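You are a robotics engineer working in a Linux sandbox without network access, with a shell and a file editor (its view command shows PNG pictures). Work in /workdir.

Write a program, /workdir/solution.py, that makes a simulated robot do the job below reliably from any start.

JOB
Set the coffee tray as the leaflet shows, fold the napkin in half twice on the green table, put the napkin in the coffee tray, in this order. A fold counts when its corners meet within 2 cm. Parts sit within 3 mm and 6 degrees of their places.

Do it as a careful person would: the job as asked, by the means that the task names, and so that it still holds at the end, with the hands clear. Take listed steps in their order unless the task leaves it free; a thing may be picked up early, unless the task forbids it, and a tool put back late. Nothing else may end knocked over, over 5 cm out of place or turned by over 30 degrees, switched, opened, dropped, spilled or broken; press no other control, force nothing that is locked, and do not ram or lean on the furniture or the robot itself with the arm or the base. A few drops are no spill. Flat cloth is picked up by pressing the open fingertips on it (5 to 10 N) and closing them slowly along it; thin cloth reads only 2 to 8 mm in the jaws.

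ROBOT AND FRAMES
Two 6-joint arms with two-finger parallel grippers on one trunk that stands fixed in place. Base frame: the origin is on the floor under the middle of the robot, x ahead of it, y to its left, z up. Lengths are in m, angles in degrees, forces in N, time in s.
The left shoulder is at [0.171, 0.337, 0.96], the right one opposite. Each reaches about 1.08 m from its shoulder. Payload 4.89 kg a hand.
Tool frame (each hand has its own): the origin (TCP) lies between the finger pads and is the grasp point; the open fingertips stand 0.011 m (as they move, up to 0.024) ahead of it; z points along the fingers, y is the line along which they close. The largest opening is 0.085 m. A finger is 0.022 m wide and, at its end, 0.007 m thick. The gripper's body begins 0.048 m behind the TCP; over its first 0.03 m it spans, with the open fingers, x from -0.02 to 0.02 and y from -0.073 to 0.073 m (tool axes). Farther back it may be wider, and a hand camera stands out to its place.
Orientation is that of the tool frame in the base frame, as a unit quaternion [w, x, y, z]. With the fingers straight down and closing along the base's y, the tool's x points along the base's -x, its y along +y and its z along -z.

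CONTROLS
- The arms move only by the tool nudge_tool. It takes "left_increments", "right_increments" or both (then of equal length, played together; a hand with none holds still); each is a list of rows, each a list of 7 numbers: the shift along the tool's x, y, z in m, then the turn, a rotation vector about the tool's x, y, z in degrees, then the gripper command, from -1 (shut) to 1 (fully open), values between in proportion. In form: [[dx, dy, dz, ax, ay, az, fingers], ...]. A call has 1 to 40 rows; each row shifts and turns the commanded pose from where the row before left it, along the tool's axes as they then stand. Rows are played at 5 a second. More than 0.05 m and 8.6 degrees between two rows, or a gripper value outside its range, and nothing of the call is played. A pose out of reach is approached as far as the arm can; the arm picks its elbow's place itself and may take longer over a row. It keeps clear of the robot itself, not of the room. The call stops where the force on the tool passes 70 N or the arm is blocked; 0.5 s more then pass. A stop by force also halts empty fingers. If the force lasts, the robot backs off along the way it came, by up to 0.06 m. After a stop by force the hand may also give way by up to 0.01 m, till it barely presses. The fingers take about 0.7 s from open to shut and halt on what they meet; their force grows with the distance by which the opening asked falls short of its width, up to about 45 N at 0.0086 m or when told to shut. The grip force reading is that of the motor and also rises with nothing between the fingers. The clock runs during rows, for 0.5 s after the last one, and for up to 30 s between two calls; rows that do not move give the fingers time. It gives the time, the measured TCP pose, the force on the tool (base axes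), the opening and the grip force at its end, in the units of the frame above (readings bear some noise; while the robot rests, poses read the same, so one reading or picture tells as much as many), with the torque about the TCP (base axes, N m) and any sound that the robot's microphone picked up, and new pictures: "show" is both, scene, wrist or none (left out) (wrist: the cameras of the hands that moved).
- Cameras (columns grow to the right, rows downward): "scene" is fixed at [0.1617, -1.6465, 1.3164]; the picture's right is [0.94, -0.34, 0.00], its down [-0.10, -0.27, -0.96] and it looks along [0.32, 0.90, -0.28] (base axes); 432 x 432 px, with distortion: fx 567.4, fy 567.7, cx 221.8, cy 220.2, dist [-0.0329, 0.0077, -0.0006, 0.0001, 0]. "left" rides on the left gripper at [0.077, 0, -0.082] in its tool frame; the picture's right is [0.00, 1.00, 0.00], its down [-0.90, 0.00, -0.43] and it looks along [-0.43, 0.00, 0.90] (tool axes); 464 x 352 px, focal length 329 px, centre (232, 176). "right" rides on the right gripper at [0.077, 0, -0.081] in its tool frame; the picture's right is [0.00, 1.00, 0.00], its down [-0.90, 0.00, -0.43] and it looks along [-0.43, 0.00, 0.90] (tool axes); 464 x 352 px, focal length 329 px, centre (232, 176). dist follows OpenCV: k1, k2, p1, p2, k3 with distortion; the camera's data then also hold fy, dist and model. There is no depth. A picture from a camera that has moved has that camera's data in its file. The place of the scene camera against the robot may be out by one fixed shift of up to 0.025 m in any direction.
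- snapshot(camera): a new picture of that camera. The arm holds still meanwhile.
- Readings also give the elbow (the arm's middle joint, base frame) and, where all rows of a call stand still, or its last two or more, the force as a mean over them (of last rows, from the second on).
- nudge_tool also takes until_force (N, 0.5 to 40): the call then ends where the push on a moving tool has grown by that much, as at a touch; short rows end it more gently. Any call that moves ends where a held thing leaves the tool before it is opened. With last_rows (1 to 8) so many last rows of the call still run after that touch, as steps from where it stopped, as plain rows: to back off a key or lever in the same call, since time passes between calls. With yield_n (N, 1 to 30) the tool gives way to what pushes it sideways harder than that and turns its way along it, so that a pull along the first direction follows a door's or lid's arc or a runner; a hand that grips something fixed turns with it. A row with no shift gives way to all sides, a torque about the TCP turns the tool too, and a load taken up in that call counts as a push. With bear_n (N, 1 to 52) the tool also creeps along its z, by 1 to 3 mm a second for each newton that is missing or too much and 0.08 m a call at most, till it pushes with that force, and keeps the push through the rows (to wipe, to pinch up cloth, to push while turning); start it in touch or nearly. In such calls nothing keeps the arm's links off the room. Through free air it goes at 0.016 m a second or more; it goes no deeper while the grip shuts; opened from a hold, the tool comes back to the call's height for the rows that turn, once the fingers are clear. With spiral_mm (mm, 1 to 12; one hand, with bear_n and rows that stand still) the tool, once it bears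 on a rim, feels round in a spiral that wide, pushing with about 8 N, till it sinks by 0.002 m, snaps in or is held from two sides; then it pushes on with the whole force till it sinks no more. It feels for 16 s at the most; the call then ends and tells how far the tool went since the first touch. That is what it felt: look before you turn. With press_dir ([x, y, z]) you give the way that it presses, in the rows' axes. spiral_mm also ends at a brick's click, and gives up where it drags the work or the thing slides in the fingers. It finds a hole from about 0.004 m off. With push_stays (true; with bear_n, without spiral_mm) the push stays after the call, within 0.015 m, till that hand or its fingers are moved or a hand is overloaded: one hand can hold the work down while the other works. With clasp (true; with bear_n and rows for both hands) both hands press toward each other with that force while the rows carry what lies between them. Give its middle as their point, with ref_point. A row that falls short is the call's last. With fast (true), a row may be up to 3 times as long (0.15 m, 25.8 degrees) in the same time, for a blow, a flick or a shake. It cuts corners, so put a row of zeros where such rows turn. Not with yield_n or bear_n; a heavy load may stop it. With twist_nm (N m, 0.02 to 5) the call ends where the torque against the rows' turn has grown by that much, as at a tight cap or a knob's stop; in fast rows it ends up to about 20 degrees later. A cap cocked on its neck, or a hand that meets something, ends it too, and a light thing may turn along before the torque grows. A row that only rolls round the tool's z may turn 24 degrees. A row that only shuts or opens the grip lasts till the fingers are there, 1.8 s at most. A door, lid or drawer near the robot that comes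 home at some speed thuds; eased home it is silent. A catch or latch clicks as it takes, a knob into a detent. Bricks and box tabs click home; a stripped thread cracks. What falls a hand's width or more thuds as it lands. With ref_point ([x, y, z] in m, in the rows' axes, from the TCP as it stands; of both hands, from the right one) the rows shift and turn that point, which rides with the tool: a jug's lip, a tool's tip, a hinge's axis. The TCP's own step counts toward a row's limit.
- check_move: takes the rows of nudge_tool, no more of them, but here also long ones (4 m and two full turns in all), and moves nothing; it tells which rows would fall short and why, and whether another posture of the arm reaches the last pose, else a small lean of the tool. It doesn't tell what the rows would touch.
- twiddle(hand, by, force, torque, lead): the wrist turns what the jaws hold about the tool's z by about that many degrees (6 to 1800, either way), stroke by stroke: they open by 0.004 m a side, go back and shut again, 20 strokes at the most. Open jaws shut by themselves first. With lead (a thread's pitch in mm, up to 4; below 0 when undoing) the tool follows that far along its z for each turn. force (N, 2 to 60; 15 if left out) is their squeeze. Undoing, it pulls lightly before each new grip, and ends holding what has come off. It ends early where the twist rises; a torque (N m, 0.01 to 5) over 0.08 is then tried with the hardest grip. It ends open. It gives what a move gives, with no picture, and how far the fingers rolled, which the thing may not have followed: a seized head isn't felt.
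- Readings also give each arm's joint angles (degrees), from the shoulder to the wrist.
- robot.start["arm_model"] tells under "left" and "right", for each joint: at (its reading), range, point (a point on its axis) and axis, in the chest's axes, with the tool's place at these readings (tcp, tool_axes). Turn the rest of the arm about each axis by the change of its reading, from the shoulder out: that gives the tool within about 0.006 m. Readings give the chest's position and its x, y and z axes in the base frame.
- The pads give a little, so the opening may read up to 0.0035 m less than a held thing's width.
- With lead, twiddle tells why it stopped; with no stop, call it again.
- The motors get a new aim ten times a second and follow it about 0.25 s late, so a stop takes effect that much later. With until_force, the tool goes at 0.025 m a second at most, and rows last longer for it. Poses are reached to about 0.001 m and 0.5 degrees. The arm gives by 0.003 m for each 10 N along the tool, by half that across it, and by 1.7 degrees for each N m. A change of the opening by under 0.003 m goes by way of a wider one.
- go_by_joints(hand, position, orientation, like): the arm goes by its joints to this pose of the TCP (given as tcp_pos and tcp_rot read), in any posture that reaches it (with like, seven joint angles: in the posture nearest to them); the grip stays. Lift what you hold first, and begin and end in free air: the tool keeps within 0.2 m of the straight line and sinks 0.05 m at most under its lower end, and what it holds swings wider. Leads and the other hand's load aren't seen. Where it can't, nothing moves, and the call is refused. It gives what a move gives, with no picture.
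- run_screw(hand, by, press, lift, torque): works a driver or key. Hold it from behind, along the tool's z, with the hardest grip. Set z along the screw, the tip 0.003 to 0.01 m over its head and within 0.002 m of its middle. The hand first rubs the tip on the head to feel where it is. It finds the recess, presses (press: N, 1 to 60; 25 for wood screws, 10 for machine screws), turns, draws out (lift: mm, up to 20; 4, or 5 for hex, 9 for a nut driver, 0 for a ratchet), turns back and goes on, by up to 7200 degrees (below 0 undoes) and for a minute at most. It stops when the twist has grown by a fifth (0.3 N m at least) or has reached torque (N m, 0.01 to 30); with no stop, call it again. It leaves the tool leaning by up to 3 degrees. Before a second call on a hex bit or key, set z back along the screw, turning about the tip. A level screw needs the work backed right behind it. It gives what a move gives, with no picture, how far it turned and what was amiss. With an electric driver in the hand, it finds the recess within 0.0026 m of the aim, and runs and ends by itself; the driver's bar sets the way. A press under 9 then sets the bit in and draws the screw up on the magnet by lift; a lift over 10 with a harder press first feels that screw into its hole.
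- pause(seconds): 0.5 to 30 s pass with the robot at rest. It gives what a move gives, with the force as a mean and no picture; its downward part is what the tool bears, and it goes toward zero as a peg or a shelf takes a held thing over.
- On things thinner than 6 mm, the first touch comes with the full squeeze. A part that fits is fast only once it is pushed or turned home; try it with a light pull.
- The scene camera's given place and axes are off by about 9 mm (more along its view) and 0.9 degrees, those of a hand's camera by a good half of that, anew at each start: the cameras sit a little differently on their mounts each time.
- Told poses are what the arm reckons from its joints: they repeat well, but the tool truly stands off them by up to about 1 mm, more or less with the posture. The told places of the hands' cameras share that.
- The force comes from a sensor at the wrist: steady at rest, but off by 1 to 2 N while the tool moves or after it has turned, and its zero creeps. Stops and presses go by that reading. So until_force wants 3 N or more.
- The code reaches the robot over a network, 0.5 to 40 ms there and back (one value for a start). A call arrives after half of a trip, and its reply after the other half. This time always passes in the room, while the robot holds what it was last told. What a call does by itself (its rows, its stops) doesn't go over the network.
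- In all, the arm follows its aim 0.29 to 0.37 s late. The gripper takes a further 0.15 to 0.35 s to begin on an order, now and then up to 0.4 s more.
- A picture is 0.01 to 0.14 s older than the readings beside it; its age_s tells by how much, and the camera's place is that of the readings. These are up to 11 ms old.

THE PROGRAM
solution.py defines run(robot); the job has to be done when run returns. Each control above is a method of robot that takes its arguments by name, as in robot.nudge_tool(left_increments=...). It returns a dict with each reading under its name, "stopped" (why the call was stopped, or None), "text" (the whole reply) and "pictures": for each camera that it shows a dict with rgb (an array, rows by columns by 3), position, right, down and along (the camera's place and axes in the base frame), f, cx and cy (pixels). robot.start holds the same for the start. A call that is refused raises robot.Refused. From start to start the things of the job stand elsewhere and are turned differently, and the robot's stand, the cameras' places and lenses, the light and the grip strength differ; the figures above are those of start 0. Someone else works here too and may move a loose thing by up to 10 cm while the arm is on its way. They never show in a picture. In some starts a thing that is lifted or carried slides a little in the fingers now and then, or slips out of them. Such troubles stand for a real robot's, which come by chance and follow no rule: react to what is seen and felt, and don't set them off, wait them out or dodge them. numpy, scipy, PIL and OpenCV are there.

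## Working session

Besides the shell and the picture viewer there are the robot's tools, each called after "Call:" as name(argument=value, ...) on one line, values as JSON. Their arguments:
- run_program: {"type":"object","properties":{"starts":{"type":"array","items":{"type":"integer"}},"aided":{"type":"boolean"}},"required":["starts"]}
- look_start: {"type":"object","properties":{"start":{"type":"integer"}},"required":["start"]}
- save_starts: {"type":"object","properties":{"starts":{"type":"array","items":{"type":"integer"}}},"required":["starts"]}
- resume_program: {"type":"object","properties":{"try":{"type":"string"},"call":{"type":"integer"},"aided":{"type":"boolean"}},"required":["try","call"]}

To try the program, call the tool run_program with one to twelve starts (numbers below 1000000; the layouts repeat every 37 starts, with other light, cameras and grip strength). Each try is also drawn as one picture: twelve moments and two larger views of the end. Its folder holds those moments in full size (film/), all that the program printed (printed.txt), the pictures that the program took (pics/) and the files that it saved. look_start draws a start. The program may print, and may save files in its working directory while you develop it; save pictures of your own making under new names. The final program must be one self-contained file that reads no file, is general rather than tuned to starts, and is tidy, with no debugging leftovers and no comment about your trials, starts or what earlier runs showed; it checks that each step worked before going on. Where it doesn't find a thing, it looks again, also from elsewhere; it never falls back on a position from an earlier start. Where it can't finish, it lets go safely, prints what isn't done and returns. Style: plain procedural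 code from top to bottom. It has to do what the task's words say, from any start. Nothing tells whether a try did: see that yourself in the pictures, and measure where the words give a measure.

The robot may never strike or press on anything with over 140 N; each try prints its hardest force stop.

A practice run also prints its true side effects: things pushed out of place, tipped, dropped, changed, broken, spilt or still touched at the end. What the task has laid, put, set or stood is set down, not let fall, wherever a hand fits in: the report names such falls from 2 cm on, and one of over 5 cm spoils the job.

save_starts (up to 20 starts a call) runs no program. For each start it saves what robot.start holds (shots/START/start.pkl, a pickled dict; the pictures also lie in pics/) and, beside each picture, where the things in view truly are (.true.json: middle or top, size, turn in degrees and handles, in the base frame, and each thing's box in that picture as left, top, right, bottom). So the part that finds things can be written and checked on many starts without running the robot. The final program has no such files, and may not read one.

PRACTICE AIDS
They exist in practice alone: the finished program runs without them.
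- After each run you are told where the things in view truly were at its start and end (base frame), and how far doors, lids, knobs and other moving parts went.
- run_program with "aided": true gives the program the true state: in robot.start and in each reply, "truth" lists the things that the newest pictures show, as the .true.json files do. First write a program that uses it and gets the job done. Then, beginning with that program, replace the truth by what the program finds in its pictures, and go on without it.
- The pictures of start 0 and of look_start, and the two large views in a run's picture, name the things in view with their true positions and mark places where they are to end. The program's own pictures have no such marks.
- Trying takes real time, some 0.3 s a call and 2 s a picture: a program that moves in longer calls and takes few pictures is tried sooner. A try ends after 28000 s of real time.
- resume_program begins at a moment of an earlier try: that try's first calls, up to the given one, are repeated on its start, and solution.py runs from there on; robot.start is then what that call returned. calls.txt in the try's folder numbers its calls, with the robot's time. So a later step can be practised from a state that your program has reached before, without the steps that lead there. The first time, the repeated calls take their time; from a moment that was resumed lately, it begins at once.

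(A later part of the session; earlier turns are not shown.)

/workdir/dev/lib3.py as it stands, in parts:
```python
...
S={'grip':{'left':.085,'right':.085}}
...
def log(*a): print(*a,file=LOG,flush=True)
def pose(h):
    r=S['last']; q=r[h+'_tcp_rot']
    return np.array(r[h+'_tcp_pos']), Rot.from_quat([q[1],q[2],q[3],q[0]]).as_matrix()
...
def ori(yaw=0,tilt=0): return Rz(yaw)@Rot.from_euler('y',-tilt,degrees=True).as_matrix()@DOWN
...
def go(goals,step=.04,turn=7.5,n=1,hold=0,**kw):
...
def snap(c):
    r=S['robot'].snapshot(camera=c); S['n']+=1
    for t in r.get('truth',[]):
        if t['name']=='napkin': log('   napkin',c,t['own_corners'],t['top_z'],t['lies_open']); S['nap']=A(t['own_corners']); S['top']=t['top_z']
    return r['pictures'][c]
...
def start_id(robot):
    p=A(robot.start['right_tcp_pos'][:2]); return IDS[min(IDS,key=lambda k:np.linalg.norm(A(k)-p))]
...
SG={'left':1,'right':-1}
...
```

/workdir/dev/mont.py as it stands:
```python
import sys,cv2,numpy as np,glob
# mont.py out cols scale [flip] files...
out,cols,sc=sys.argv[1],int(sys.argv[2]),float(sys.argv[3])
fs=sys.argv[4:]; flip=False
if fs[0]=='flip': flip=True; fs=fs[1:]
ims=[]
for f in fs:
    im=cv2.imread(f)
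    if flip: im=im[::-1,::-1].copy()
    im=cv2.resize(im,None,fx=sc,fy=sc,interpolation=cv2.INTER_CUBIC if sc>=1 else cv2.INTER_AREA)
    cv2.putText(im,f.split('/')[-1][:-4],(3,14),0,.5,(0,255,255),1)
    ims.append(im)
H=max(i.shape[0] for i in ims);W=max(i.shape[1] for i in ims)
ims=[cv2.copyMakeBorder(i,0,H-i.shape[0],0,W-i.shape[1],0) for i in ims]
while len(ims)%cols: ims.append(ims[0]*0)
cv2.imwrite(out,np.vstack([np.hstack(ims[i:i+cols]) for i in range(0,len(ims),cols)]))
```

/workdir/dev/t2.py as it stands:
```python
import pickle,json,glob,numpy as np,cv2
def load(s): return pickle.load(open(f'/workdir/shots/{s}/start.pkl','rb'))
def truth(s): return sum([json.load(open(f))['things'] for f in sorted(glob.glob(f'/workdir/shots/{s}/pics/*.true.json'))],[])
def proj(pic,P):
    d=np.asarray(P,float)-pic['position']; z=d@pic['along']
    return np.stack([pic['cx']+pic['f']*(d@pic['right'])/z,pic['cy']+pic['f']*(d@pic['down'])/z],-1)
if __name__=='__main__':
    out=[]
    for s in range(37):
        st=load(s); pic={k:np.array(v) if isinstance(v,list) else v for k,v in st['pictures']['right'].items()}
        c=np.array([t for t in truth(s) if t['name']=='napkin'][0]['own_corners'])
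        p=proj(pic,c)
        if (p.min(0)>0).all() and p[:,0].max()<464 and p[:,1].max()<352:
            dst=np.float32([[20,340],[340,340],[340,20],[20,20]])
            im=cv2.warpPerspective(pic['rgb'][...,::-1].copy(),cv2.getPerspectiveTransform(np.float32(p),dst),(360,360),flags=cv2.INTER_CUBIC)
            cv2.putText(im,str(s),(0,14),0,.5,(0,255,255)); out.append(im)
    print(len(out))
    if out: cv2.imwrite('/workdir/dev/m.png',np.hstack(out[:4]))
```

```bash
cd /workdir; for s in 4 11 5 20 21 17 9 6; do grep -h RES runs/019_start$s/log.txt | cut -c5-260 | sed 's/\.0\b//g'; done;  python dev/mont.py dev/m.png 4 0.8 flip $(for s in 4 11 5 20 21 17 9 6; do ls runs/019_start$s/pics/*right.png | tail -1; done)
```

```text
4 I 90 30 0.7 45
width [0.002, 0.002]
fold1 [ 1. -7.  1.] [ 0. -8.  0.] 0.759
turned [7. 0. 8.] [ 8. -1.  0.] [302.  -5.   3.] over 30 0.759
clamp [0.0063, 0.0076]
apex [[26, -2, 168], [28, -3, 161], [202, -1, 1], [208, -1, 1]]
placed   46 a [11, 5, -6, -9] b [1, 2, 0, -2] 0.784
fold2     7 a [1, -5, 1, 1] b [-1, 1, 3, -2] 0.77
11 I -90 30 0.7 45
width [0.0019, 0.0019]
fold1 [-4. -7.  1.] [ 3. -5.  1.] 0.76
turned [-6.  4.  1.] [-4. -3. -1.] [300.   7.   9.] over 29 0.759
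clamp [0.0115, 0.0108]
apex [[24, 11, 157], [24, 1, 160], [210, 5, 1], [204, 9, 2]]
placed   42 a [3, 10, -7, -6] b [2, 5, -9, 1] 0.783
fold2    15 a [-7, 0, -2, 8] b [1, 4, -5, 1] 0.77
5 I 90 15 0.7 70
width [0.002, 0.002]
fold1 [ 0. -6.  1.] [ 3. -6.  0.] 0.759
turned [ 5. -1.  6.] [6. 3. 0.] [302.  -7.   2.] over 28 0.759
clamp [0.0052, 0.0076]
apex [[26, -2, 167], [27, -2, 162], [199, -3, 1], [204, -1, 1]]
placed   47 a [14, 9, -10, -11] b [2, 0, 0, -1] 0.782
fold2    10 a [-1, -6, 3, 4] b [1, -1, 2, -2] 0.771
20 I -90 40 1 45
width [0.0023, 0.0023]
fold1 [ 0. -6.  1.] [ 3. -6.  0.] 0.759
turned [-6. -1.  1.] [-5. -2. -2.] [300.   6.  10.] over 29 0.759
clamp [0.0081, 0.0072]
apex [[26, 10, 167], [27, 16, 170], [205, 8, 1], [197, 7, 2]]
placed   63 a [3, 11, -8, -7] b [6, 6, -2, -8] 0.8
ERR RuntimeError('short') ['    return play({h:[(p+(p1-p)*t,R@Rot.from_rotvec(rv*t).as_matrix(),w0+(w-w0)*t) for t in [*(np.arange(1,n+1)/n)]+[1]*hold] for h,(p,R,w0,p1,rv,w) in full.items()},**kw)', '  File "solution.py", line 32, in play', "    if e>.03 
21 I 90 40 0.3 30
width [0.002, 0.002]
fold1 [-1. -7.  1.] [ 2. -6.  0.] 0.759
turned [ 6. -2.  7.] [6. 2. 0.] [302. -10.   3.] over 29 0.759
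clamp [0.0055, 0.0073]
apex [[26, 0, 169], [28, -2, 161], [203, -8, 1], [206, -7, 2]]
placed   40 a [7, 4, -3, -8] b [1, 0, 1, -1] 0.787
ERR RuntimeError('short') ['    return play({h:[(p+(p1-p)*t,R@Rot.from_rotvec(rv*t).as_matrix(),w0+(w-w0)*t) for t in [*(np.arange(1,n+1)/n)]+[1]*hold] for h,(p,R,w0,p1,rv,w) in full.items()},**kw)', '  File "solution.py", line 32, in play', "    if e>.03 
17 I -90 30 0.7 70
width [0.002, 0.002]
fold1 [-3. -6.  1.] [ 1. -6.  0.] 0.759
turned [-7.  3.  1.] [-4. -1. -1.] [300.   6.   8.] over 29 0.759
clamp [0.0043, 0.0151]
apex [[30, 2, 160], [30, 2, 164], [209, 5, 1], [203, 8, 2]]
placed   37 a [2, 7, -5, -3] b [-2, 3, -2, 0] 0.777
ERR RuntimeError('short') ['    return play({h:[(p+(p1-p)*t,R@Rot.from_rotvec(rv*t).as_matrix(),w0+(w-w0)*t) for t in [*(np.arange(1,n+1)/n)]+[1]*hold] for h,(p,R,w0,p1,rv,w) in full.items()},**kw)', '  File "solution.py", line 32, in play', "    if e>.03 
9 U 90 -60 0.7 0
width [0.0019, 0.0019]
fold1 [-1. -7.  1.] [ 2. -6.  0.] 0.759
turned [ 6. -2.  6.] [6. 1. 0.] [299. -18.   2.] over 27 0.759
clamp [0.0076, 0.0057]
hang [[-23, -2, 22], [-19, -6, 20], [267, -18, 1], [272, -17, 1]]
6 U -90 -60 0.7 0
width [0.002, 0.002]
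fold1 [ 0. -7.  1.] [ 1. -7.  0.] 0.759
turned [-2. -8.  1.] [-2. -4.  0.] [106. 282.   1.] over -141 0.759
clamp [0.0064, 0.0048]
hang [[142, 2, 1], [140, -2, 1], [248, 286, 1], [246, 278, 2]]
```

View /workdir/dev/m.png

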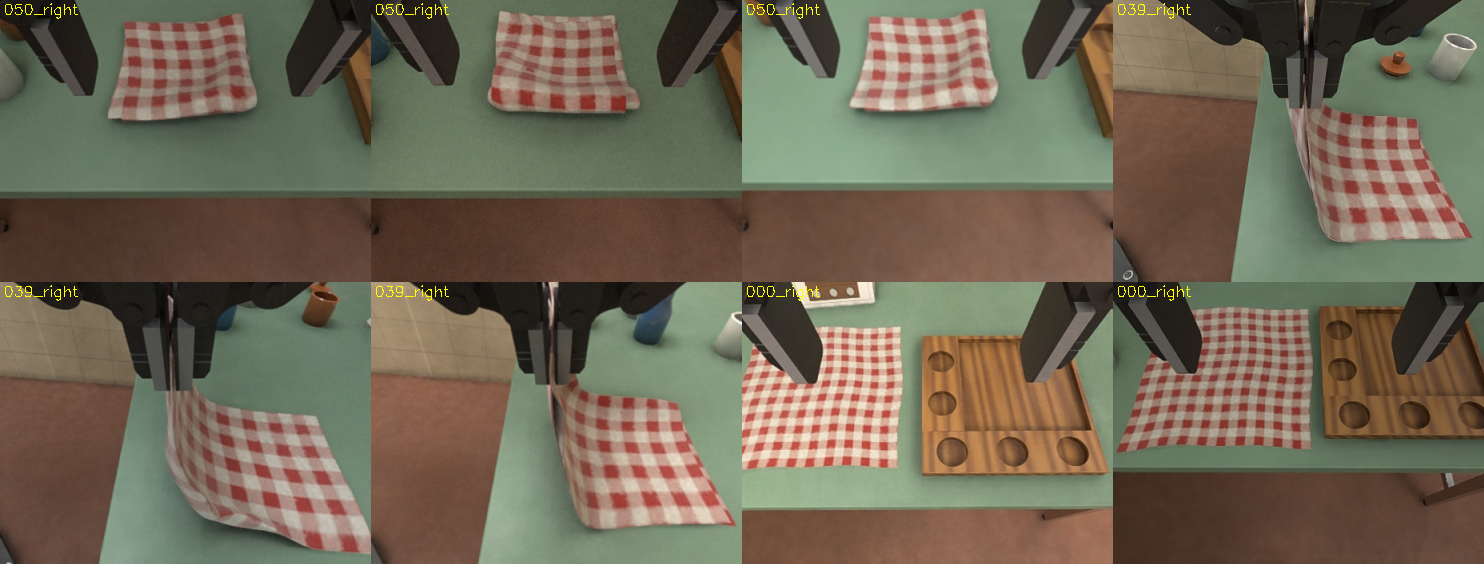

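```bash
cd /workdir; for s in 6 9 17 5; do echo "== $s"; sed -n '/RES fold1/,$p' runs/019_start$s/log.txt | grep -v napkin | cut -c1-150 | head -32; done
```

```text
== 6
RES fold1 [ 0. -7.  1.] [ 1. -7.  0.] 0.759
  #15 34.5 left [0.55  0.343 0.97 ] -> [0.5498, 0.3429, 0.9696] [-0.1, 0.7, -0.1] 0.0847 0.0 
  #16 37.6 right [ 0.7273 -0.0066  0.8025] -> [0.7265, -0.0065, 0.8026] [0.1, 0.0, 0.9] 0.0803 0.1 
  #17 39.0 right [ 0.7273 -0.0066  0.7585] -> [0.7278, -0.0072, 0.7588] [-0.1, 0.2, 0.6] 0.0803 0.0 
  #18 40.7 right [ 0.7278 -0.0072  0.7588] -> [0.7278, -0.0073, 0.7547] [0.6, 0.3, 1.2] 0.0803 0.2 
  #19 45.5 right [ 0.7035 -0.007   0.7547] -> [0.7031, -0.0071, 0.755] [-5.9, -3.5, 0.2] 0.0803 0.2 
  #20 46.8 right [ 0.7031 -0.0071  0.815 ] -> [0.7033, -0.0071, 0.815] [-6.2, -3.5, -0.2] 0.0803 0.1 
RES turned [-2. -8.  1.] [-2. -4.  0.] [106. 282.   1.] over -141 0.759
  #22 51.2 right [ 0.535 -0.207  0.9  ] -> [0.5358, -0.2068, 0.9007] [3.5, 2.0, 0.6] 0.0845 0.1 
  #23 54.9 right [ 0.5054 -0.1926  0.8522] -> [0.5052, -0.1932, 0.8526] [5.8, -0.6, 3.0] 0.0845 0.0 
  #23 54.9 left [0.5054 0.0266 0.8522] -> [0.506, 0.0262, 0.8527] [1.9, 2.4, 0.3] 0.0847 0.0 
  #24 56.1 right [ 0.5054 -0.1426  0.7552] -> [0.5057, -0.1423, 0.7553] [5.3, -1.0, 3.2] 0.0845 0.1 
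  #24 56.1 left [ 0.5054 -0.0234  0.7552] -> [0.506, -0.0236, 0.7551] [1.6, 3.2, 0.1] 0.0847 0.0 
  #25 58.0 right [ 0.5634 -0.1426  0.7552] -> [0.5641, -0.1425, 0.7549] [5.1, -1.2, 2.5] 0.0845 0.0 
  #25 58.0 left [ 0.5634 -0.0234  0.7552] -> [0.5633, -0.0234, 0.7551] [0.8, 2.2, 0.4] 0.0847 0.0 
  #26 62.6 right [ 0.5641 -0.1425  0.7549] -> [0.5562, -0.1429, 0.7513] [-15.1, -0.8, -7.3] 0.0064 33.6 
  #26 62.6 left [ 0.5633 -0.0234  0.7551] -> [0.5554, -0.0229, 0.7513] [-19.7, 3.2, -7.5] 0.0048 33.7 
RES clamp [0.0064, 0.0048]
stopped stopped in row 4 (left hand): the force on the tool passed its limit a
  #27 63.8 right [ 0.5954 -0.1426  1.2132] -> [0.558, -0.143, 0.7587] [9.5, -0.9, 9.4] 0.0 26.8 SHORT
  #27 63.8 left [ 0.5954 -0.0234  1.2132] -> [0.5583, -0.0231, 0.759] [4.7, 2.6, 6.5] 0.0 27.1 SHORT
RES hang [[142.0, 2.0, 1.0], [140.0, -2.0, 1.0], [248.0, 286.0, 1.0], [246.0, 278.0, 2.0]]
== 9
RES fold1 [-1. -7.  1.] [ 2. -6.  0.] 0.759
  #15 33.7 left [0.55  0.343 0.97 ] -> [0.5499, 0.3434, 0.9702] [0.4, -0.3, -0.7] 0.0853 0.1 
  #16 36.1 right [ 0.7283 -0.0056  0.8025] -> [0.7283, -0.0065, 0.8025] [0.1, -0.3, -0.1] 0.0813 0.0 
  #17 37.5 right [ 0.7283 -0.0056  0.7585] -> [0.7288, -0.0054, 0.7583] [0.2, 0.0, 0.2] 0.0813 0.1 
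  #18 39.8 right [ 0.7288 -0.0054  0.7583] -> [0.7293, -0.0055, 0.7546] [-0.1, -0.5, 3.2] 0.0807 1.4 
  #19 44.4 right [ 0.7035 -0.007   0.7546] -> [0.7036, -0.0068, 0.7549] [-1.6, 1.0, 4.4] 0.0797 1.4 
  #20 46.6 right [ 0.7036 -0.0068  0.8149] -> [0.7038, -0.0066, 0.8132] [-1.6, 0.8, -0.1] 0.0799 0.1 
RES turned [ 6. -2.  6.] [6. 1. 0.] [299. -18.   2.] over 27 0.759
  #22 48.7 right [ 0.535 -0.207  0.9  ] -> [0.5354, -0.2072, 0.8993] [-1.0, 0.2, -0.3] 0.084 0.0 
  #23 52.5 right [ 0.5054 -0.1106  0.8522] -> [0.504, -0.1111, 0.8533] [-2.0, 2.3, -2.5] 0.084 0.1 
  #23 52.5 left [0.5054 0.1086 0.8522] -> [0.5036, 0.1088, 0.8531] [-2.0, -1.1, -1.5] 0.0853 0.2 
  #24 53.7 right [ 0.5054 -0.0606  0.7552] -> [0.5057, -0.0596, 0.755] [-2.4, 2.5, -2.6] 0.084 0.0 
  #24 53.7 left [0.5054 0.0586 0.7552] -> [0.5061, 0.0586, 0.7539] [-2.1, -1.1, -1.7] 0.0853 0.0 
  #25 55.5 right [ 0.5634 -0.0606  0.7552] -> [0.5639, -0.0612, 0.7553] [-2.2, 2.2, -2.3] 0.084 0.1 
  #25 55.5 left [0.5634 0.0586 0.7552] -> [0.5629, 0.0584, 0.7553] [-1.8, -1.3, -1.4] 0.0853 0.0 
  #26 60.2 right [ 0.5639 -0.0612  0.7553] -> [0.556, -0.0613, 0.7519] [-24.8, 0.4, -3.0] 0.0076 21.7 
  #26 60.2 left [0.5629 0.0584 0.7553] -> [0.5556, 0.0585, 0.7529] [-21.1, -1.1, -7.6] 0.0057 22.1 
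RES clamp [0.0076, 0.0057]
stopped stopped in row 4 (left hand): the held thing left the tool; the comman
  #27 61.4 right [ 0.5954 -0.0606  1.0452] -> [0.562, -0.0606, 0.7629] [-1.8, 2.1, -1.4] 0.0019 21.3 SHORT
  #27 61.4 left [0.5954 0.0586 1.0452] -> [0.5618, 0.0583, 0.7625] [-1.1, -0.5, -1.7] 0.0019 21.8 SHORT
RES hang [[-23.0, -2.0, 22.0], [-19.0, -6.0, 20.0], [267.0, -18.0, 1.0], [272.0, -17.0, 1.0]]
== 17
RES fold1 [-3. -6.  1.] [ 1. -6.  0.] 0.759
  #15 38.2 left [0.55  0.443 0.97 ] -> [0.5495, 0.4427, 0.9705] [0.2, -0.2, -0.3] 0.0851 0.1 
  #16 41.2 right [0.7285 0.095  0.8025] -> [0.7283, 0.0945, 0.8019] [0.3, -0.2, -0.2] 0.0805 0.1 
  #17 42.7 right [0.7285 0.095  0.7585] -> [0.729, 0.0954, 0.7587] [-0.2, 0.0, 0.3] 0.0805 0.0 
  #18 44.3 right [0.729  0.0954 0.7587] -> [0.7291, 0.0954, 0.7537] [0.1, -0.1, 1.5] 0.0808 0.5 
  #19 49.2 right [0.7035 0.093  0.7537] -> [0.7036, 0.0933, 0.7534] [1.9, 0.3, 3.3] 0.0808 1.3 
  #20 50.4 right [0.7036 0.0933 0.8134] -> [0.7035, 0.0926, 0.813] [1.8, 0.9, -0.7] 0.0805 0.2 
RES turned [-7.  3.  1.] [-4. -1. -1.] [300.   6.   8.] over 29 0.759
  #22 54.7 right [ 0.535 -0.107  0.9  ] -> [0.5358, -0.1082, 0.8982] [-0.2, 0.7, 0.2] 0.0844 0.1 
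  #23 58.5 right [ 0.5054 -0.0191  0.8522] -> [0.5053, -0.0187, 0.8523] [-1.6, -0.4, -1.2] 0.0844 0.1 
  #23 58.5 left [0.5054 0.2001 0.8522] -> [0.5052, 0.2005, 0.8525] [1.0, -0.6, -3.0] 0.0851 0.1 
  #24 59.8 right [0.5054 0.0309 0.7552] -> [0.5045, 0.0303, 0.7548] [-1.5, -1.1, -1.3] 0.0844 0.0 
  #24 59.8 left [0.5054 0.1501 0.7552] -> [0.5052, 0.15, 0.7548] [0.9, 0.1, -3.7] 0.0851 0.1 
  #25 61.6 right [0.5634 0.0309 0.7552] -> [0.5643, 0.031, 0.7556] [-2.4, -0.2, -1.5] 0.0844 0.1 
  #25 61.6 left [0.5634 0.1501 0.7552] -> [0.5638, 0.1504, 0.7554] [0.9, -0.4, -3.7] 0.0851 0.0 
  #26 66.4 right [0.5643 0.031  0.7556] -> [0.5547, 0.0311, 0.7537] [-26.3, -1.4, -7.3] 0.0043 41.7 
  #26 66.4 left [0.5638 0.1504 0.7554] -> [0.5588, 0.1498, 0.7529] [-13.0, 0.2, -4.9] 0.0151 31.1 
RES clamp [0.0043, 0.0151]
  #27 70.6 right [0.608  0.0309 0.8995] -> [0.6144, 0.0317, 0.9026] [-2.2, 0.2, -0.3] 0.002 41.8 
  #27 70.6 left [0.608  0.1501 0.8995] -> [0.6104, 0.1506, 0.9028] [-0.1, 1.1, -1.7] 0.0151 29.6 
RES apex [[30.0, 2.0, 160.0], [30.0, 2.0, 164.0], [209.0, 5.0, 1.0], [203.0, 8.0, 2.0]]
  #31 74.2 right [0.7755 0.0369 0.777 ] -> [0.7736, 0.036, 0.7763] [-1.6, 1.5, 1.5] 0.002 41.7 
  #31 74.2 left [0.7755 0.1561 0.777 ] -> [0.7744, 0.1564, 0.7768] [-1.8, 1.5, 0.1] 0.0148 29.9 
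RES placed   37 a [2, 7, -5, -3] b [-2, 3, -2, 0] 0.777
  #33 76.9 right [0.7736 0.036  0.7763] -> [0.7737, 0.036, 0.7764] [-1.7, 0.1, 1.1] 0.0184 0.2 
  #33 76.9 left [0.7744 0.1564 0.7768] -> [0.7744, 0.1567, 0.7768] [-1.5, 2.7, -0.4] 0.018 0.2 
  #34 77.7 right [0.8113 0.036  0.7901] -> [0.7737, 0.0361, 0.7764] [-1.8, 0.1, 1.0] 0.0184 0.0 SHORT
RES ERR RuntimeError('short') ['    return play({h:[(p+(p1-p)*t,R@Rot.from_rotvec(rv*t).as_matrix(),w0+(w-w0)*t) for t in [*(np.arange(1,n+1)/n)]+[1]*
== 5
RES fold1 [ 0. -6.  1.] [ 3. -6.  0.] 0.759
  #15 37.6 left [0.55  0.393 0.97 ] -> [0.5494, 0.3931, 0.9697] [0.2, 0.7, -0.4] 0.0852 0.1 
  #16 40.1 right [0.7278 0.0431 0.8025] -> [0.7268, 0.0432, 0.8022] [-1.1, -0.4, 0.3] 0.0812 0.0 
  #17 41.5 right [0.7278 0.0431 0.7585] -> [0.7276, 0.0433, 0.7592] [-0.7, 0.2, 0.0] 0.0812 0.0 
  #18 43.2 right [0.7276 0.0433 0.7592] -> [0.7276, 0.0438, 0.7537] [-0.6, -0.2, 2.2] 0.0812 0.5 
  #19 47.8 right [0.7035 0.043  0.7537] -> [0.7043, 0.0418, 0.7538] [-1.8, -1.7, 2.8] 0.0808 1.0 
  #20 49.3 right [0.7043 0.0418 0.8138] -> [0.704, 0.0414, 0.8136] [-1.8, -2.2, 0.0] 0.0804 0.0 
RES turned [ 5. -1.  6.] [6. 3. 0.] [302.  -7.   2.] over 28 0.759
  #22 52.3 right [ 0.535 -0.157  0.9  ] -> [0.5361, -0.1566, 0.899] [-1.6, -1.2, -0.2] 0.0844 0.0 
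  #23 55.9 right [ 0.5054 -0.0651  0.8522] -> [0.5057, -0.0649, 0.8517] [-2.6, 0.8, 0.7] 0.0844 0.1 
  #23 55.9 left [0.5054 0.1541 0.8522] -> [0.5048, 0.1539, 0.8524] [-2.9, -2.2, 1.1] 0.0852 0.0 
  #24 58.1 right [ 0.5054 -0.0151  0.7552] -> [0.5054, -0.0156, 0.7552] [-1.8, 1.5, 0.4] 0.0844 0.0 
  #24 58.1 left [0.5054 0.1041 0.7552] -> [0.5061, 0.1034, 0.7552] [-3.1, -2.3, 0.8] 0.0852 0.0 
  #25 59.9 right [ 0.5634 -0.0151  0.7552] -> [0.5634, -0.0149, 0.7553] [-2.8, 0.8, 0.1] 0.0844 0.2 
  #25 59.9 left [0.5634 0.1041 0.7552] -> [0.5642, 0.105, 0.7546] [-3.6, -2.5, 0.9] 0.0852 0.0 
  #26 64.8 right [ 0.5634 -0.0149  0.7553] -> [0.5551, -0.0156, 0.7515] [-23.3, -0.2, -9.0] 0.0052 26.5 
  #26 64.8 left [0.5642 0.105  0.7546] -> [0.5562, 0.1049, 0.7517] [-22.6, 0.5, -7.5] 0.0076 26.9 
RES clamp [0.0052, 0.0076]
  #27 68.9 right [ 0.608  -0.0151  0.9   ] -> [0.6124, -0.0146, 0.905] [-2.5, -0.9, -0.3] 0.002 26.7 
  #27 68.9 left [0.608  0.1041 0.9   ] -> [0.6117, 0.1033, 0.9043] [-1.1, -2.1, 0.7] 0.002 26.5 
RES apex [[26.0, -2.0, 167.0], [27.0, -2.0, 162.0], [199.0, -3.0, 1.0], [204.0, -1.0, 1.0]]
  #31 72.3 right [ 0.766  -0.0171  0.7793] -> [0.7651, -0.0175, 0.7794] [-2.2, -1.6, 0.9] 0.002 26.3 
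  #31 72.3 left [0.766  0.1021 0.7793] -> [0.7664, 0.1019, 0.7793] [-0.8, -2.1, 1.1] 0.002 26.5 
RES placed   47 a [14, 9, -10, -11] b [2, 0, 0, -1] 0.782
  #33 74.6 right [ 0.7651 -0.0175  0.7794] -> [0.7651, -0.0175, 0.7795] [-2.0, -2.0, 0.1] 0.0176 0.1 
  #33 74.6 left [0.7664 0.1019 0.7793] -> [0.7665, 0.102, 0.7793] [-0.4, -2.1, 0.7] 0.0184 0.0 
  #34 76.5 right [ 0.8027 -0.0175  0.7932] -> [0.8035, -0.0173, 0.7927] [-2.5, -2.4, 0.9] 0.0176 0.0 
  #34 76.5 left [0.8041 0.102  0.793 ] -> [0.8039, 0.1016, 0.7924] [-0.6, -2.1, 0.3] 0.0184 0.0 
  #35 77.7 right [ 0.8035 -0.0573  0.8727] -> [0.8034, -0.0568, 0.8727] [-1.6, -2.2, -0.2] 0.0176 0.0 
  #35 77.7 left [0.8039 0.1416 0.8724] -> [0.8042, 0.1419, 0.8722] [-0.2, -2.5, 0.6] 0.0184 0.0 
  #36 81.0 left [0.55  0.393 0.97 ] -> [0.5504, 0.393, 0.9706] [0.0, 0.1, 0.2] 0.0852 0.0 
  #37 84.2 right [0.585 0.043 0.9  ] -> [0.5854, 0.0436, 0.9003] [0.3, 0.1, 0.4] 0.0848 0.1 
```

```bash
cd /workdir; cat > dev/u.py <<'E'
import json,cv2,numpy as np,glob
A=np.array
def pic(f):
    j=json.load(open(f.replace('.png','.json'))); j={k:A(v) if isinstance(v,list) else v for k,v in j.items()}
    j['rgb']=cv2.imread(f)[...,::-1].copy(); return j
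def proj(p,P):
    d=np.asarray(P,float)-p['position']; z=d@p['along']
    return np.stack([p['cx']+p['f']*(d@p['right'])/z,p['cy']+p['f']*(d@p['down'])/z],-1)
def plan(p,x0,x1,y0,y1,z,res=.001):
    X,Y=np.meshgrid(np.arange(x1,x0,-res),np.arange(y1,y0,-res),indexing='ij')
    uv=proj(p,np.stack([X,Y,X*0+z],-1)).astype(np.float32)
    return cv2.remap(p['rgb'],uv[...,0],uv[...,1],cv2.INTER_CUBIC)
E
cat runs/019_start5/pics/050_right.json; python - <<'E'
import sys; sys.path.insert(0,'dev')
from u import *
out=[]
for f in sorted(glob.glob('runs/018_start*/pics/030_right.png'))+glob.glob('runs/019_start*/pics/050_right.png'):
    p=pic(f); im=plan(p,.55,.62,p['position'][1]-.13,p['position'][1]+.13,.74,.0005).astype(float)
    g=(im[...,1]-im[...,0])[:,np.r_[0:60,460:520]].mean(1); v=im.sum(2)[:,np.r_[0:60,460:520]].mean(1)
    print(f,.62-.0005*(np.argmin(np.diff(v))+.5),.62-.0005*(np.argmin(np.diff(g))+.5))
E
grep -h -B1 "RES clamp" runs/017*/log.txt | grep -v RES | cut -c1-150
```

```text
{"position": [0.5073, 0.0432, 0.9818], "right": [0.005, 1.0, 0.0013], "down": [0.9026, -0.0051, 0.4306], "along": [0.4306, -0.001, -0.9026], "f": 329.4, "cx": 232.0, "cy": 176.0, "age_s": 0.032}runs/018_start11/pics/030_right.png 0.57375 0.56775
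runs/018_start15/pics/030_right.png 0.57375 0.56875
runs/018_start20/pics/030_right.png 0.57525 0.57025
runs/018_start21/pics/030_right.png 0.56675 0.56225
runs/018_start4/pics/030_right.png 0.56925 0.56475
runs/018_start5/pics/030_right.png 0.57775 0.57275
runs/018_start6/pics/030_right.png 0.57425 0.56875
runs/018_start9/pics/030_right.png 0.56575 0.56125
runs/019_start5/pics/050_right.png 0.57825 0.57075
runs/019_start4/pics/050_right.png 0.56925 0.56275
runs/019_start11/pics/050_right.png 0.57475 0.56775
  #44 104.1 right [0.5638 0.0125 0.7574] -> [0.5586, 0.0125, 0.7543] [-17.5, 0.1, -2.1] 0.0079 14.0 
--
  #44 102.7 right [ 0.5657 -0.0682  0.7609] -> [0.5618, -0.0682, 0.7584] [-11.0, -2.0, -3.6] 0.0076 19.8 
--
  #44 122.0 right [ 0.5622 -0.0688  0.7561] -> [0.5572, -0.0691, 0.7532] [-11.0, 1.1, 2.5] 0.0072 24.5 
--
  #44 106.2 right [0.5659 0.0258 0.7607] -> [0.5614, 0.0265, 0.7592] [-12.1, -0.6, 3.6] 0.0081 13.3 
--
  #44 106.2 right [ 0.5635 -0.0368  0.7574] -> [0.5583, -0.0366, 0.7561] [-14.6, -2.0, 0.8] 0.0064 24.1 
--
  #44 104.0 right [0.5626 0.0023 0.7558] -> [0.5571, 0.002, 0.7534] [-14.1, -2.6, -8.8] 0.0071 24.5 
--
  #44 104.3 right [ 0.5624 -0.0912  0.7557] -> [0.5567, -0.0909, 0.754] [-16.3, 0.1, -10.7] 0.0065 23.8 
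--
  #44 99.0 right [ 0.5636 -0.071   0.757 ] -> [0.5586, -0.071, 0.7555] [-16.3, -5.0, -0.4] 0.0071 18.9 
--
  #44 104.3 right [0.5633 0.0424 0.7573] -> [0.5574, 0.0431, 0.756] [-20.9, -3.2, -3.8] 0.0079 19.9 
--
  #44 117.4 right [0.5658 0.0558 0.7607] -> [0.5612, 0.056, 0.7588] [-11.5, 1.9, -1.3] 0.0076 24.2 
--
  #44 96.1 right [ 0.5655 -0.0897  0.7606] -> [0.5614, -0.0899, 0.7594] [-18.5, -1.9, -1.9] 0.004 32.9 
--
  #45 101.7 right [ 0.5636 -0.0606  0.7577] -> [0.558, -0.0612, 0.7566] [-15.3, -0.5, -2.2] 0.0067 22.6 
```

```bash
cd /workdir; python - <<'E'
import sys; sys.path.insert(0,'dev')
from u import *
from t2 import truth
out=[]
for f,s in [('runs/004_start0/pics/020_right.png',0),('runs/004_start0/pics/022_right.png',0),('runs/017_start9/pics/000_right.png',9)]:
    tr=[t for t in truth(s) if t['name']=='coffee tray' and 'centre' in t][0]['centre']
    p=pic(f); im=plan(p,tr[0]-.16,tr[0]+.16,tr[1]-.16,tr[1]+.16,.758,.0005)[...,::-1].copy()
    print(p['position'])
    for k in range(0,640,40): cv2.line(im,(k,0),(k,8),(255,255,255)); cv2.line(im,(0,k),(8,k),(255,255,255))
    out.append(im)
cv2.imwrite('dev/m.png',np.hstack(out))
E
```

```text
[ 0.6211 -0.3802  1.0805]
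[ 0.7894 -0.3792  1.1033]
[ 0.5087 -0.1945  1.1562]
```

View /workdir/dev/m.png

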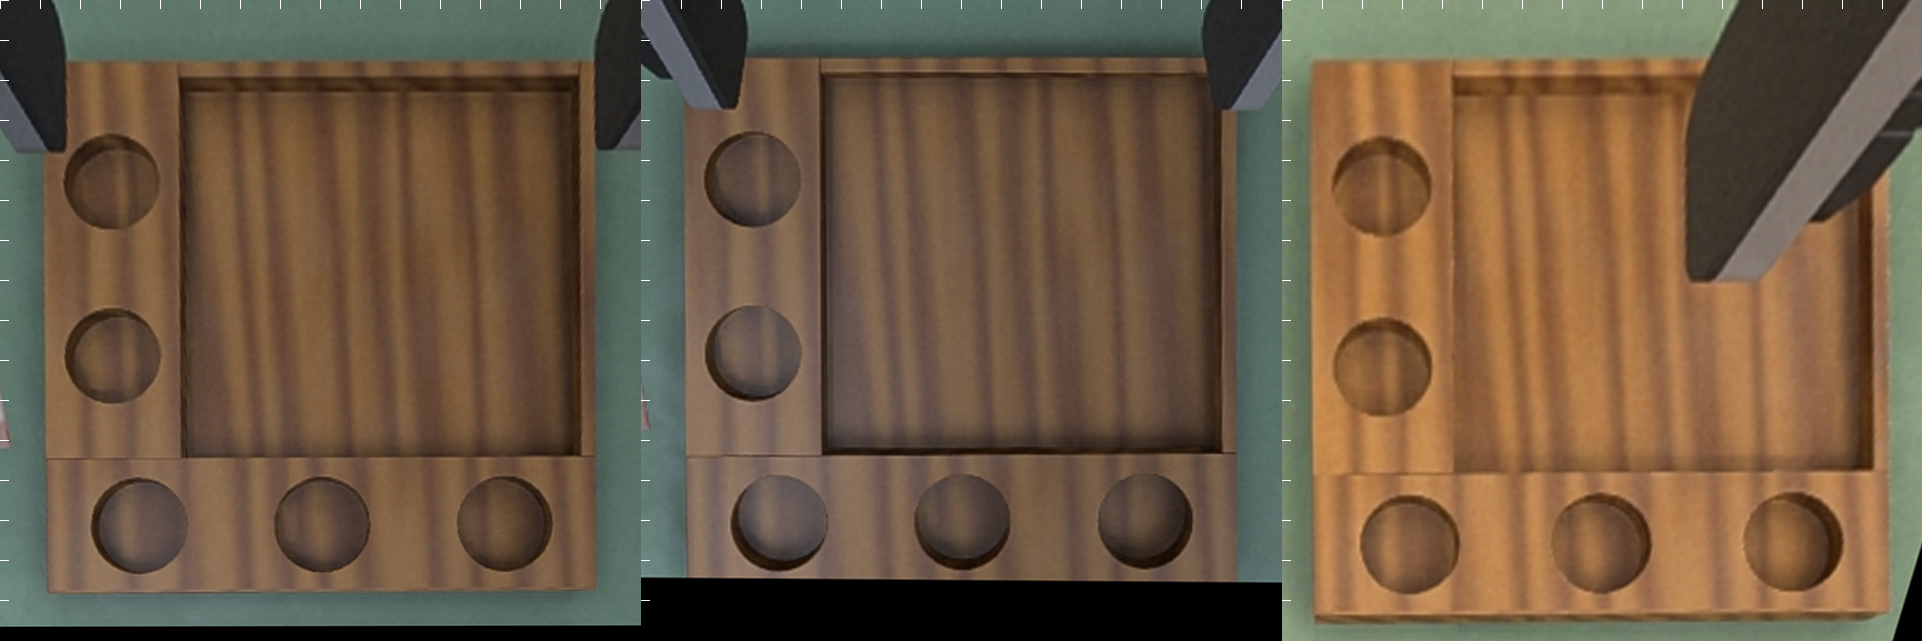

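```bash
cd /workdir; cat dev/lib3.py > solution.py; cat >> solution.py <<'E'
def aim(P,yaw,tilt,dist):
    R=ori(yaw,tilt); return A(P)-dist*R@A([-.43,0,.9026])-R@A([.077,0,-.082]),R,.085
def main(robot):
    s=start_id(robot); tr=S['tray']; N=S['nap'].mean(0)
    parts={}
    for t in robot.start['truth']:
        if t['name'] in('coffee beaker','sugar pot','sugar pot lid','milk carafe'): parts[t['name']]=A(t['centre'])
    for h,other,park in(('right','left',[.45,.55,1.05]),('left','right',[.5,-.45,1.05])):
        go({other:(park,ori(),.085)})
        for yaw,tilt,d in((0,-10,.36),(60,-10,.30),(-60,-10,.30),(0,-22,.22),(90*SG[h],-10,.3)):
            try: go({h:aim([.74,N[1],.74],yaw,tilt,d)},hold=1); snap(h)
            except RuntimeError: log('RES short',h,yaw)
        go({h:(None,ori(),None)})
        if h=='right':
            for yaw,tilt,d in((0,-10,.42),(0,-20,.33),(80,-10,.36),(-80,-10,.36)):
                try: go({h:aim(tr-[.02,0,0],yaw,tilt,d)},hold=1); snap(h)
                except RuntimeError: log('RES short',h,yaw)
            go({h:([.66,tr[1],.85],ori(),.06)})
            for k in range(3):
                T=A([.66+.05*k,tr[1]+.03*k,.85-.01*k]); e=[]
                for i in range(4): go({h:(T,ori(),.06)},hold=i%2*2); p,R=pose(h); e.append([*((p-T)*1000).round(1),*np.degrees(Rot.from_matrix(R@ori().T).as_rotvec()).round(2)])
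                log('RES settle',A(e).tolist())
            go({h:([.6,tr[1],1.0],ori(),.085)})
    h='left'
    for y in(.22,.42):
        go({h:aim([.78,y,.76],0,-5,.45)},hold=1); snap(h)
    for n,P in parts.items():
        for yaw,tilt,d in((0,25,.24),(0,-8,.2)):
            try: go({h:(pose(h)[0]*[1,1,0]+[0,0,.98],None,None)}); q=aim(P,yaw,tilt,d); q[0][2]=max(q[0][2],.87); go({h:q},hold=1); snap(h)
            except RuntimeError: log('RES short',n,yaw)
E
```

```text
(no output)
```

Call:
run_program(starts=[0,1,5,17], aided=true)

```text
start 0: the program ran to its end; ended at 101 s after 74 calls; force stops 0; side effects: none; picture: runs/020_start0/film.png
truly, at the start (base frame, m): coffee beaker middle [0.754, 0.403, 0.768], turned 151.0 degrees; coffee beaker middle [0.666, 0.142, 0.768], turned -98.0 degrees; coffee beaker middle [0.693, 0.317, 0.768], turned -30.0 degrees; sugar pot middle [0.793, 0.215, 0.763], turned 142.0 degrees; sugar pot lid middle [0.85, 0.357, 0.755], turned -86.0 degrees; milk carafe middle [0.934, 0.223, 0.783], turned 125.0 degrees; napkin middle [0.831, -0.041, 0.74], its own corners [[0.65, 0.086, 0.741], [0.702, -0.211, 0.741], [1.002, -0.164, 0.741], [0.949, 0.134, 0.741]], 100% lying open; green table top [0.935, -0.07, 0.74], turned -90.0 degrees; coffee tray top [0.791, -0.411, 0.746], turned -90.0 degrees; coffee tray middle [0.76, -0.38, 0.749], turned -90.0 degrees
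truly, at the end (base frame, m): coffee beaker middle [0.754, 0.403, 0.768], turned 151.0 degrees; coffee beaker middle [0.666, 0.142, 0.768], turned -98.0 degrees; coffee beaker middle [0.693, 0.317, 0.768], turned -30.0 degrees; sugar pot middle [0.793, 0.215, 0.763], turned 142.0 degrees; sugar pot lid middle [0.85, 0.357, 0.755], turned -86.0 degrees; milk carafe middle [1.016, 0.189, 0.783], turned 127.0 degrees; napkin middle [0.831, -0.041, 0.74], its own corners [[0.65, 0.086, 0.741], [0.702, -0.211, 0.741], [1.002, -0.164, 0.741], [0.949, 0.134, 0.741]], 100% lying open; green table top [0.935, -0.07, 0.74], turned -90.0 degrees; coffee tray top [0.791, -0.411, 0.746], turned -90.0 degrees; leaflet middle [1.112, -0.11, 0.873], turned -89.0 degrees; coffee packet middle [1.205, 0.51, 0.865], turned -83.0 degrees; coffee tray middle [0.76, -0.38, 0.749], turned -90.0 degrees

start 1: the program ran to its end; ended at 93 s after 63 calls; force stops 0; side effects: none; picture: runs/020_start1/film.png
truly, at the start (base frame, m): coffee beaker middle [0.755, 0.154, 0.768], turned 100.0 degrees; coffee beaker middle [0.786, 0.396, 0.768], turned 22.0 degrees; coffee beaker middle [0.958, 0.271, 0.768], turned 120.0 degrees; sugar pot middle [0.664, 0.311, 0.763], turned -179.0 degrees; sugar pot lid middle [0.866, 0.147, 0.755], turned -71.0 degrees; milk carafe middle [0.793, 0.236, 0.783], turned 94.0 degrees; napkin middle [0.825, -0.057, 0.74], its own corners [[0.655, 0.085, 0.741], [0.682, -0.216, 0.741], [0.985, -0.194, 0.741], [0.958, 0.107, 0.741]], 100% lying open; green table top [0.985, -0.07, 0.74], turned -90.0 degrees; coffee tray top [0.841, -0.411, 0.746], turned -90.0 degrees; coffee tray middle [0.81, -0.38, 0.749], turned -90.0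 degrees
truly, at the end (base frame, m): coffee beaker middle [0.755, 0.154, 0.768], turned 100.0 degrees; coffee beaker middle [0.786, 0.396, 0.768], turned 22.0 degrees; coffee beaker middle [0.958, 0.271, 0.768], turned 120.0 degrees; sugar pot middle [0.664, 0.311, 0.763], turned -179.0 degrees; sugar pot lid middle [0.866, 0.147, 0.755], turned -71.0 degrees; milk carafe middle [0.793, 0.236, 0.783], turned 94.0 degrees; napkin middle [0.825, -0.057, 0.74], its own corners [[0.655, 0.085, 0.741], [0.682, -0.216, 0.741], [0.985, -0.194, 0.741], [0.958, 0.107, 0.741]], 100% lying open; green table top [0.985, -0.07, 0.74], turned -90.0 degrees; coffee tray top [0.841, -0.411, 0.746], turned -90.0 degrees; coffee tray middle [0.81, -0.38, 0.749], turned -90.0 degrees

start 5: the program ran to its end; ended at 89 s after 62 calls; force stops 0; side effects: none; picture: runs/020_start5/film.png
truly, at the start (base frame, m): coffee beaker middle [0.716, 0.305, 0.768], turned 140.0 degrees; coffee beaker middle [0.683, 0.422, 0.768], turned 45.0 degrees; coffee beaker middle [0.925, 0.299, 0.768], turned -42.0 degrees; sugar pot middle [0.803, 0.244, 0.763], turned 65.0 degrees; sugar pot lid middle [0.844, 0.389, 0.755], turned -82.0 degrees; milk carafe middle [0.691, 0.541, 0.783], turned 127.0 degrees; napkin middle [0.805, 0.057, 0.74], its own corners [[0.657, 0.222, 0.741], [0.641, -0.08, 0.741], [0.944, -0.101, 0.741], [0.959, 0.201, 0.741]], 100% lying open; green table top [0.935, 0.03, 0.74], turned -90.0 degrees; coffee tray top [0.791, -0.311, 0.746], turned -90.0 degrees; coffee tray middle [0.76, -0.28, 0.749], turned -90.0 degrees
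truly, at the end (base frame, m): coffee beaker middle [0.716, 0.305, 0.768], turned 140.0 degrees; coffee beaker middle [0.683, 0.422, 0.768], turned 45.0 degrees; coffee beaker middle [0.925, 0.299, 0.768], turned -42.0 degrees; sugar pot middle [0.803, 0.244, 0.763], turned 65.0 degrees; sugar pot lid middle [0.844, 0.389, 0.755], turned -82.0 degrees; milk carafe middle [0.691, 0.541, 0.783], turned 127.0 degrees; napkin middle [0.805, 0.057, 0.74], its own corners [[0.657, 0.222, 0.741], [0.641, -0.08, 0.741], [0.944, -0.101, 0.741], [0.959, 0.201, 0.741]], 100% lying open; green table top [0.935, 0.03, 0.74], turned -90.0 degrees; coffee tray top [0.791, -0.311, 0.746], turned -90.0 degrees; leaflet middle [1.158, 0.065, 0.873], turned -94.0 degrees; coffee tray middle [0.76, -0.28, 0.749], turned -90.0 degrees

start 17: the program ran to its end; ended at 103 s after 73 calls; force stops 0; side effects: none; picture: runs/020_start17/film.png
truly, at the start (base frame, m): coffee beaker middle [0.673, 0.361, 0.768], turned 173.0 degrees; coffee beaker middle [0.914, 0.311, 0.768], turned -24.0 degrees; coffee beaker middle [0.779, 0.413, 0.768], turned 6.0 degrees; sugar pot middle [0.791, 0.557, 0.763], turned -179.0 degrees; sugar pot lid middle [0.697, 0.588, 0.755], turned -37.0 degrees; milk carafe middle [0.781, 0.331, 0.783], turned 75.0 degrees; napkin middle [0.787, 0.087, 0.74], its own corners [[0.627, 0.241, 0.741], [0.633, -0.061, 0.741], [0.937, -0.061, 0.741], [0.931, 0.241, 0.741]], 100% lying open; green table top [0.935, 0.08, 0.74], turned -90.0 degrees; coffee tray top [0.791, -0.261, 0.746], turned -90.0 degrees; coffee tray middle [0.76, -0.23, 0.749], turned -90.0 degrees
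truly, at the end (base frame, m): coffee beaker middle [0.673, 0.361, 0.768], turned 173.0 degrees; coffee beaker middle [0.914, 0.311, 0.768], turned -24.0 degrees; coffee beaker middle [0.779, 0.413, 0.768], turned 6.0 degrees; sugar pot middle [0.791, 0.557, 0.763], turned -179.0 degrees; sugar pot lid middle [0.697, 0.588, 0.755], turned -37.0 degrees; milk carafe middle [0.781, 0.331, 0.783], turned 75.0 degrees; napkin middle [0.787, 0.087, 0.74], its own corners [[0.627, 0.241, 0.741], [0.633, -0.061, 0.741], [0.937, -0.061, 0.741], [0.931, 0.241, 0.741]], 100% lying open; coffee tray top [0.791, -0.261, 0.746], turned -90.0 degrees; leaflet middle [1.098, 0.109, 0.873], turned -98.0 degrees
```

```bash
cd /workdir; grep -h RES runs/020*/log.txt; ls runs/020_start0/pics/*.png; python dev/mont.py dev/m.png 4 1 flip $(ls runs/020_start0/pics/*left.png | tail -8)
```

```text
RES settle [[-0.2, 0.9, 0.1, -0.11, -0.34, -0.34], [0.4, -0.3, 0.2, 0.11, 0.11, 0.23], [-0.5, 0.1, 0.3, 0.11, 0.11, -0.34], [0.4, -0.2, -0.5, -0.11, -0.34, 0.23]]
RES settle [[-0.8, 0.7, -0.4, 0.0, 0.23, 0.23], [0.8, -1.0, -0.1, 0.11, 0.11, -0.34], [-0.2, 0.6, 0.0, -0.11, -0.34, 0.34], [-0.5, -0.4, 0.1, 0.11, 0.11, -0.34]]
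RES settle [[0.1, 0.6, 0.1, -0.23, 0.23, 0.23], [-0.1, 0.7, 0.2, -0.23, 0.0, 0.11], [0.5, -0.8, 0.3, 0.34, -0.23, -0.34], [-0.4, -0.4, 0.3, -0.23, -0.11, 0.11]]
RES settle [[0.8, 0.2, 0.1, 0.0, -0.23, 0.23], [-0.1, 0.1, -0.1, 0.11, 0.34, -0.34], [-0.1, 0.1, -0.1, 0.0, -0.23, 0.34], [0.6, -0.1, 0.1, -0.34, 0.23, -0.23]]
RES settle [[-0.0, -0.1, 0.2, 0.23, 0.23, -0.11], [-0.1, -0.1, 0.2, 0.11, -0.46, -0.11], [-0.0, 0.0, 0.2, -0.23, 0.23, 0.46], [-0.0, -0.1, 0.2, 0.23, 0.11, -0.11]]
RES settle [[-0.5, 0.1, -0.4, 0.11, -0.34, -0.11], [0.4, 0.1, 0.2, -0.46, -0.23, -0.11], [0.4, 0.0, 0.1, 0.23, 0.23, -0.11], [-0.4, 0.2, 0.3, 0.11, 0.23, -0.11]]
RES short left 0
RES short sugar pot 0
RES short sugar pot 0
RES short sugar pot lid 0
RES short sugar pot lid 0
RES short milk carafe 0
RES short right 0
RES settle [[-0.3, -0.2, 0.2, 0.0, -0.11, 0.23], [0.6, 0.1, 0.0, 0.0, -0.11, -0.34], [-0.2, -0.4, 0.0, 0.0, -0.11, 0.23], [-0.3, -0.4, 0.0, 0.0, -0.11, 0.23]]
RES settle [[0.5, 1.3, -0.2, -0.23, 0.57, -0.34], [-0.2, -1.1, -0.6, 0.46, 0.11, 0.23], [0.2, 0.4, 0.7, 0.11, -0.46, -0.34], [0.2, 0.3, -0.5, 0.0, 0.0, 0.23]]
RES settle [[-0.4, -0.4, -0.5, -0.11, 0.11, 0.23], [0.6, -0.4, 0.7, -0.11, 0.23, -0.34], [-0.9, 0.7, -0.3, -0.11, -0.34, 0.23], [0.6, -0.2, -0.1, -0.23, 0.23, -0.23]]
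RES settle [[-0.4, 1.0, -0.7, 0.11, -0.11, -0.23], [0.2, -0.4, 0.7, -0.46, 0.34, -0.23], [-0.1, -0.2, -0.6, 0.23, -0.11, 0.34], [-0.2, -0.4, 0.6, 0.23, -0.11, -0.23]]
RES settle [[-0.0, 1.1, -0.7, -0.46, 0.23, 0.23], [0.1, -0.1, 0.0, 0.23, -0.23, 0.23], [0.1, -0.1, 0.0, 0.23, -0.23, -0.34], [0.3, -0.1, 0.0, -0.34, 0.23, 0.11]]
RES settle [[-0.5, -0.6, -0.4, 0.23, 0.34, 0.11], [-0.1, 0.5, 0.6, -0.23, -0.34, -0.34], [0.5, -0.5, -0.2, 0.23, 0.23, 0.11], [-0.1, 0.2, 0.4, -0.11, -0.11, 0.11]]
RES short sugar pot 0
RES short sugar pot 0
RES short sugar pot lid 0
RES short sugar pot lid 0
RES short milk carafe 0
RES short milk carafe 0
runs/020_start0/pics/000_left.png
runs/020_start0/pics/000_right.png
runs/020_start0/pics/000_scene.png
runs/020_start0/pics/003_right.png
runs/020_start0/pics/006_right.png
runs/020_start0/pics/008_right.png
runs/020_start0/pics/011_right.png
runs/020_start0/pics/013_right.png
runs/020_start0/pics/017_right.png
runs/020_start0/pics/019_right.png
runs/020_start0/pics/022_right.png
runs/020_start0/pics/025_right.png
runs/020_start0/pics/046_left.png
runs/020_start0/pics/048_left.png
runs/020_start0/pics/051_left.png
runs/020_start0/pics/053_left.png
runs/020_start0/pics/056_left.png
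runs/020_start0/pics/060_left.png
runs/020_start0/pics/062_left.png
runs/020_start0/pics/066_left.png
runs/020_start0/pics/069_left.png
runs/020_start0/pics/073_left.png
runs/020_start0/pics/076_left.png
runs/020_start0/pics/080_left.png
runs/020_start0/pics/083_left.png
runs/020_start0/pics/087_left.png
runs/020_start0/pics/090_left.png
```

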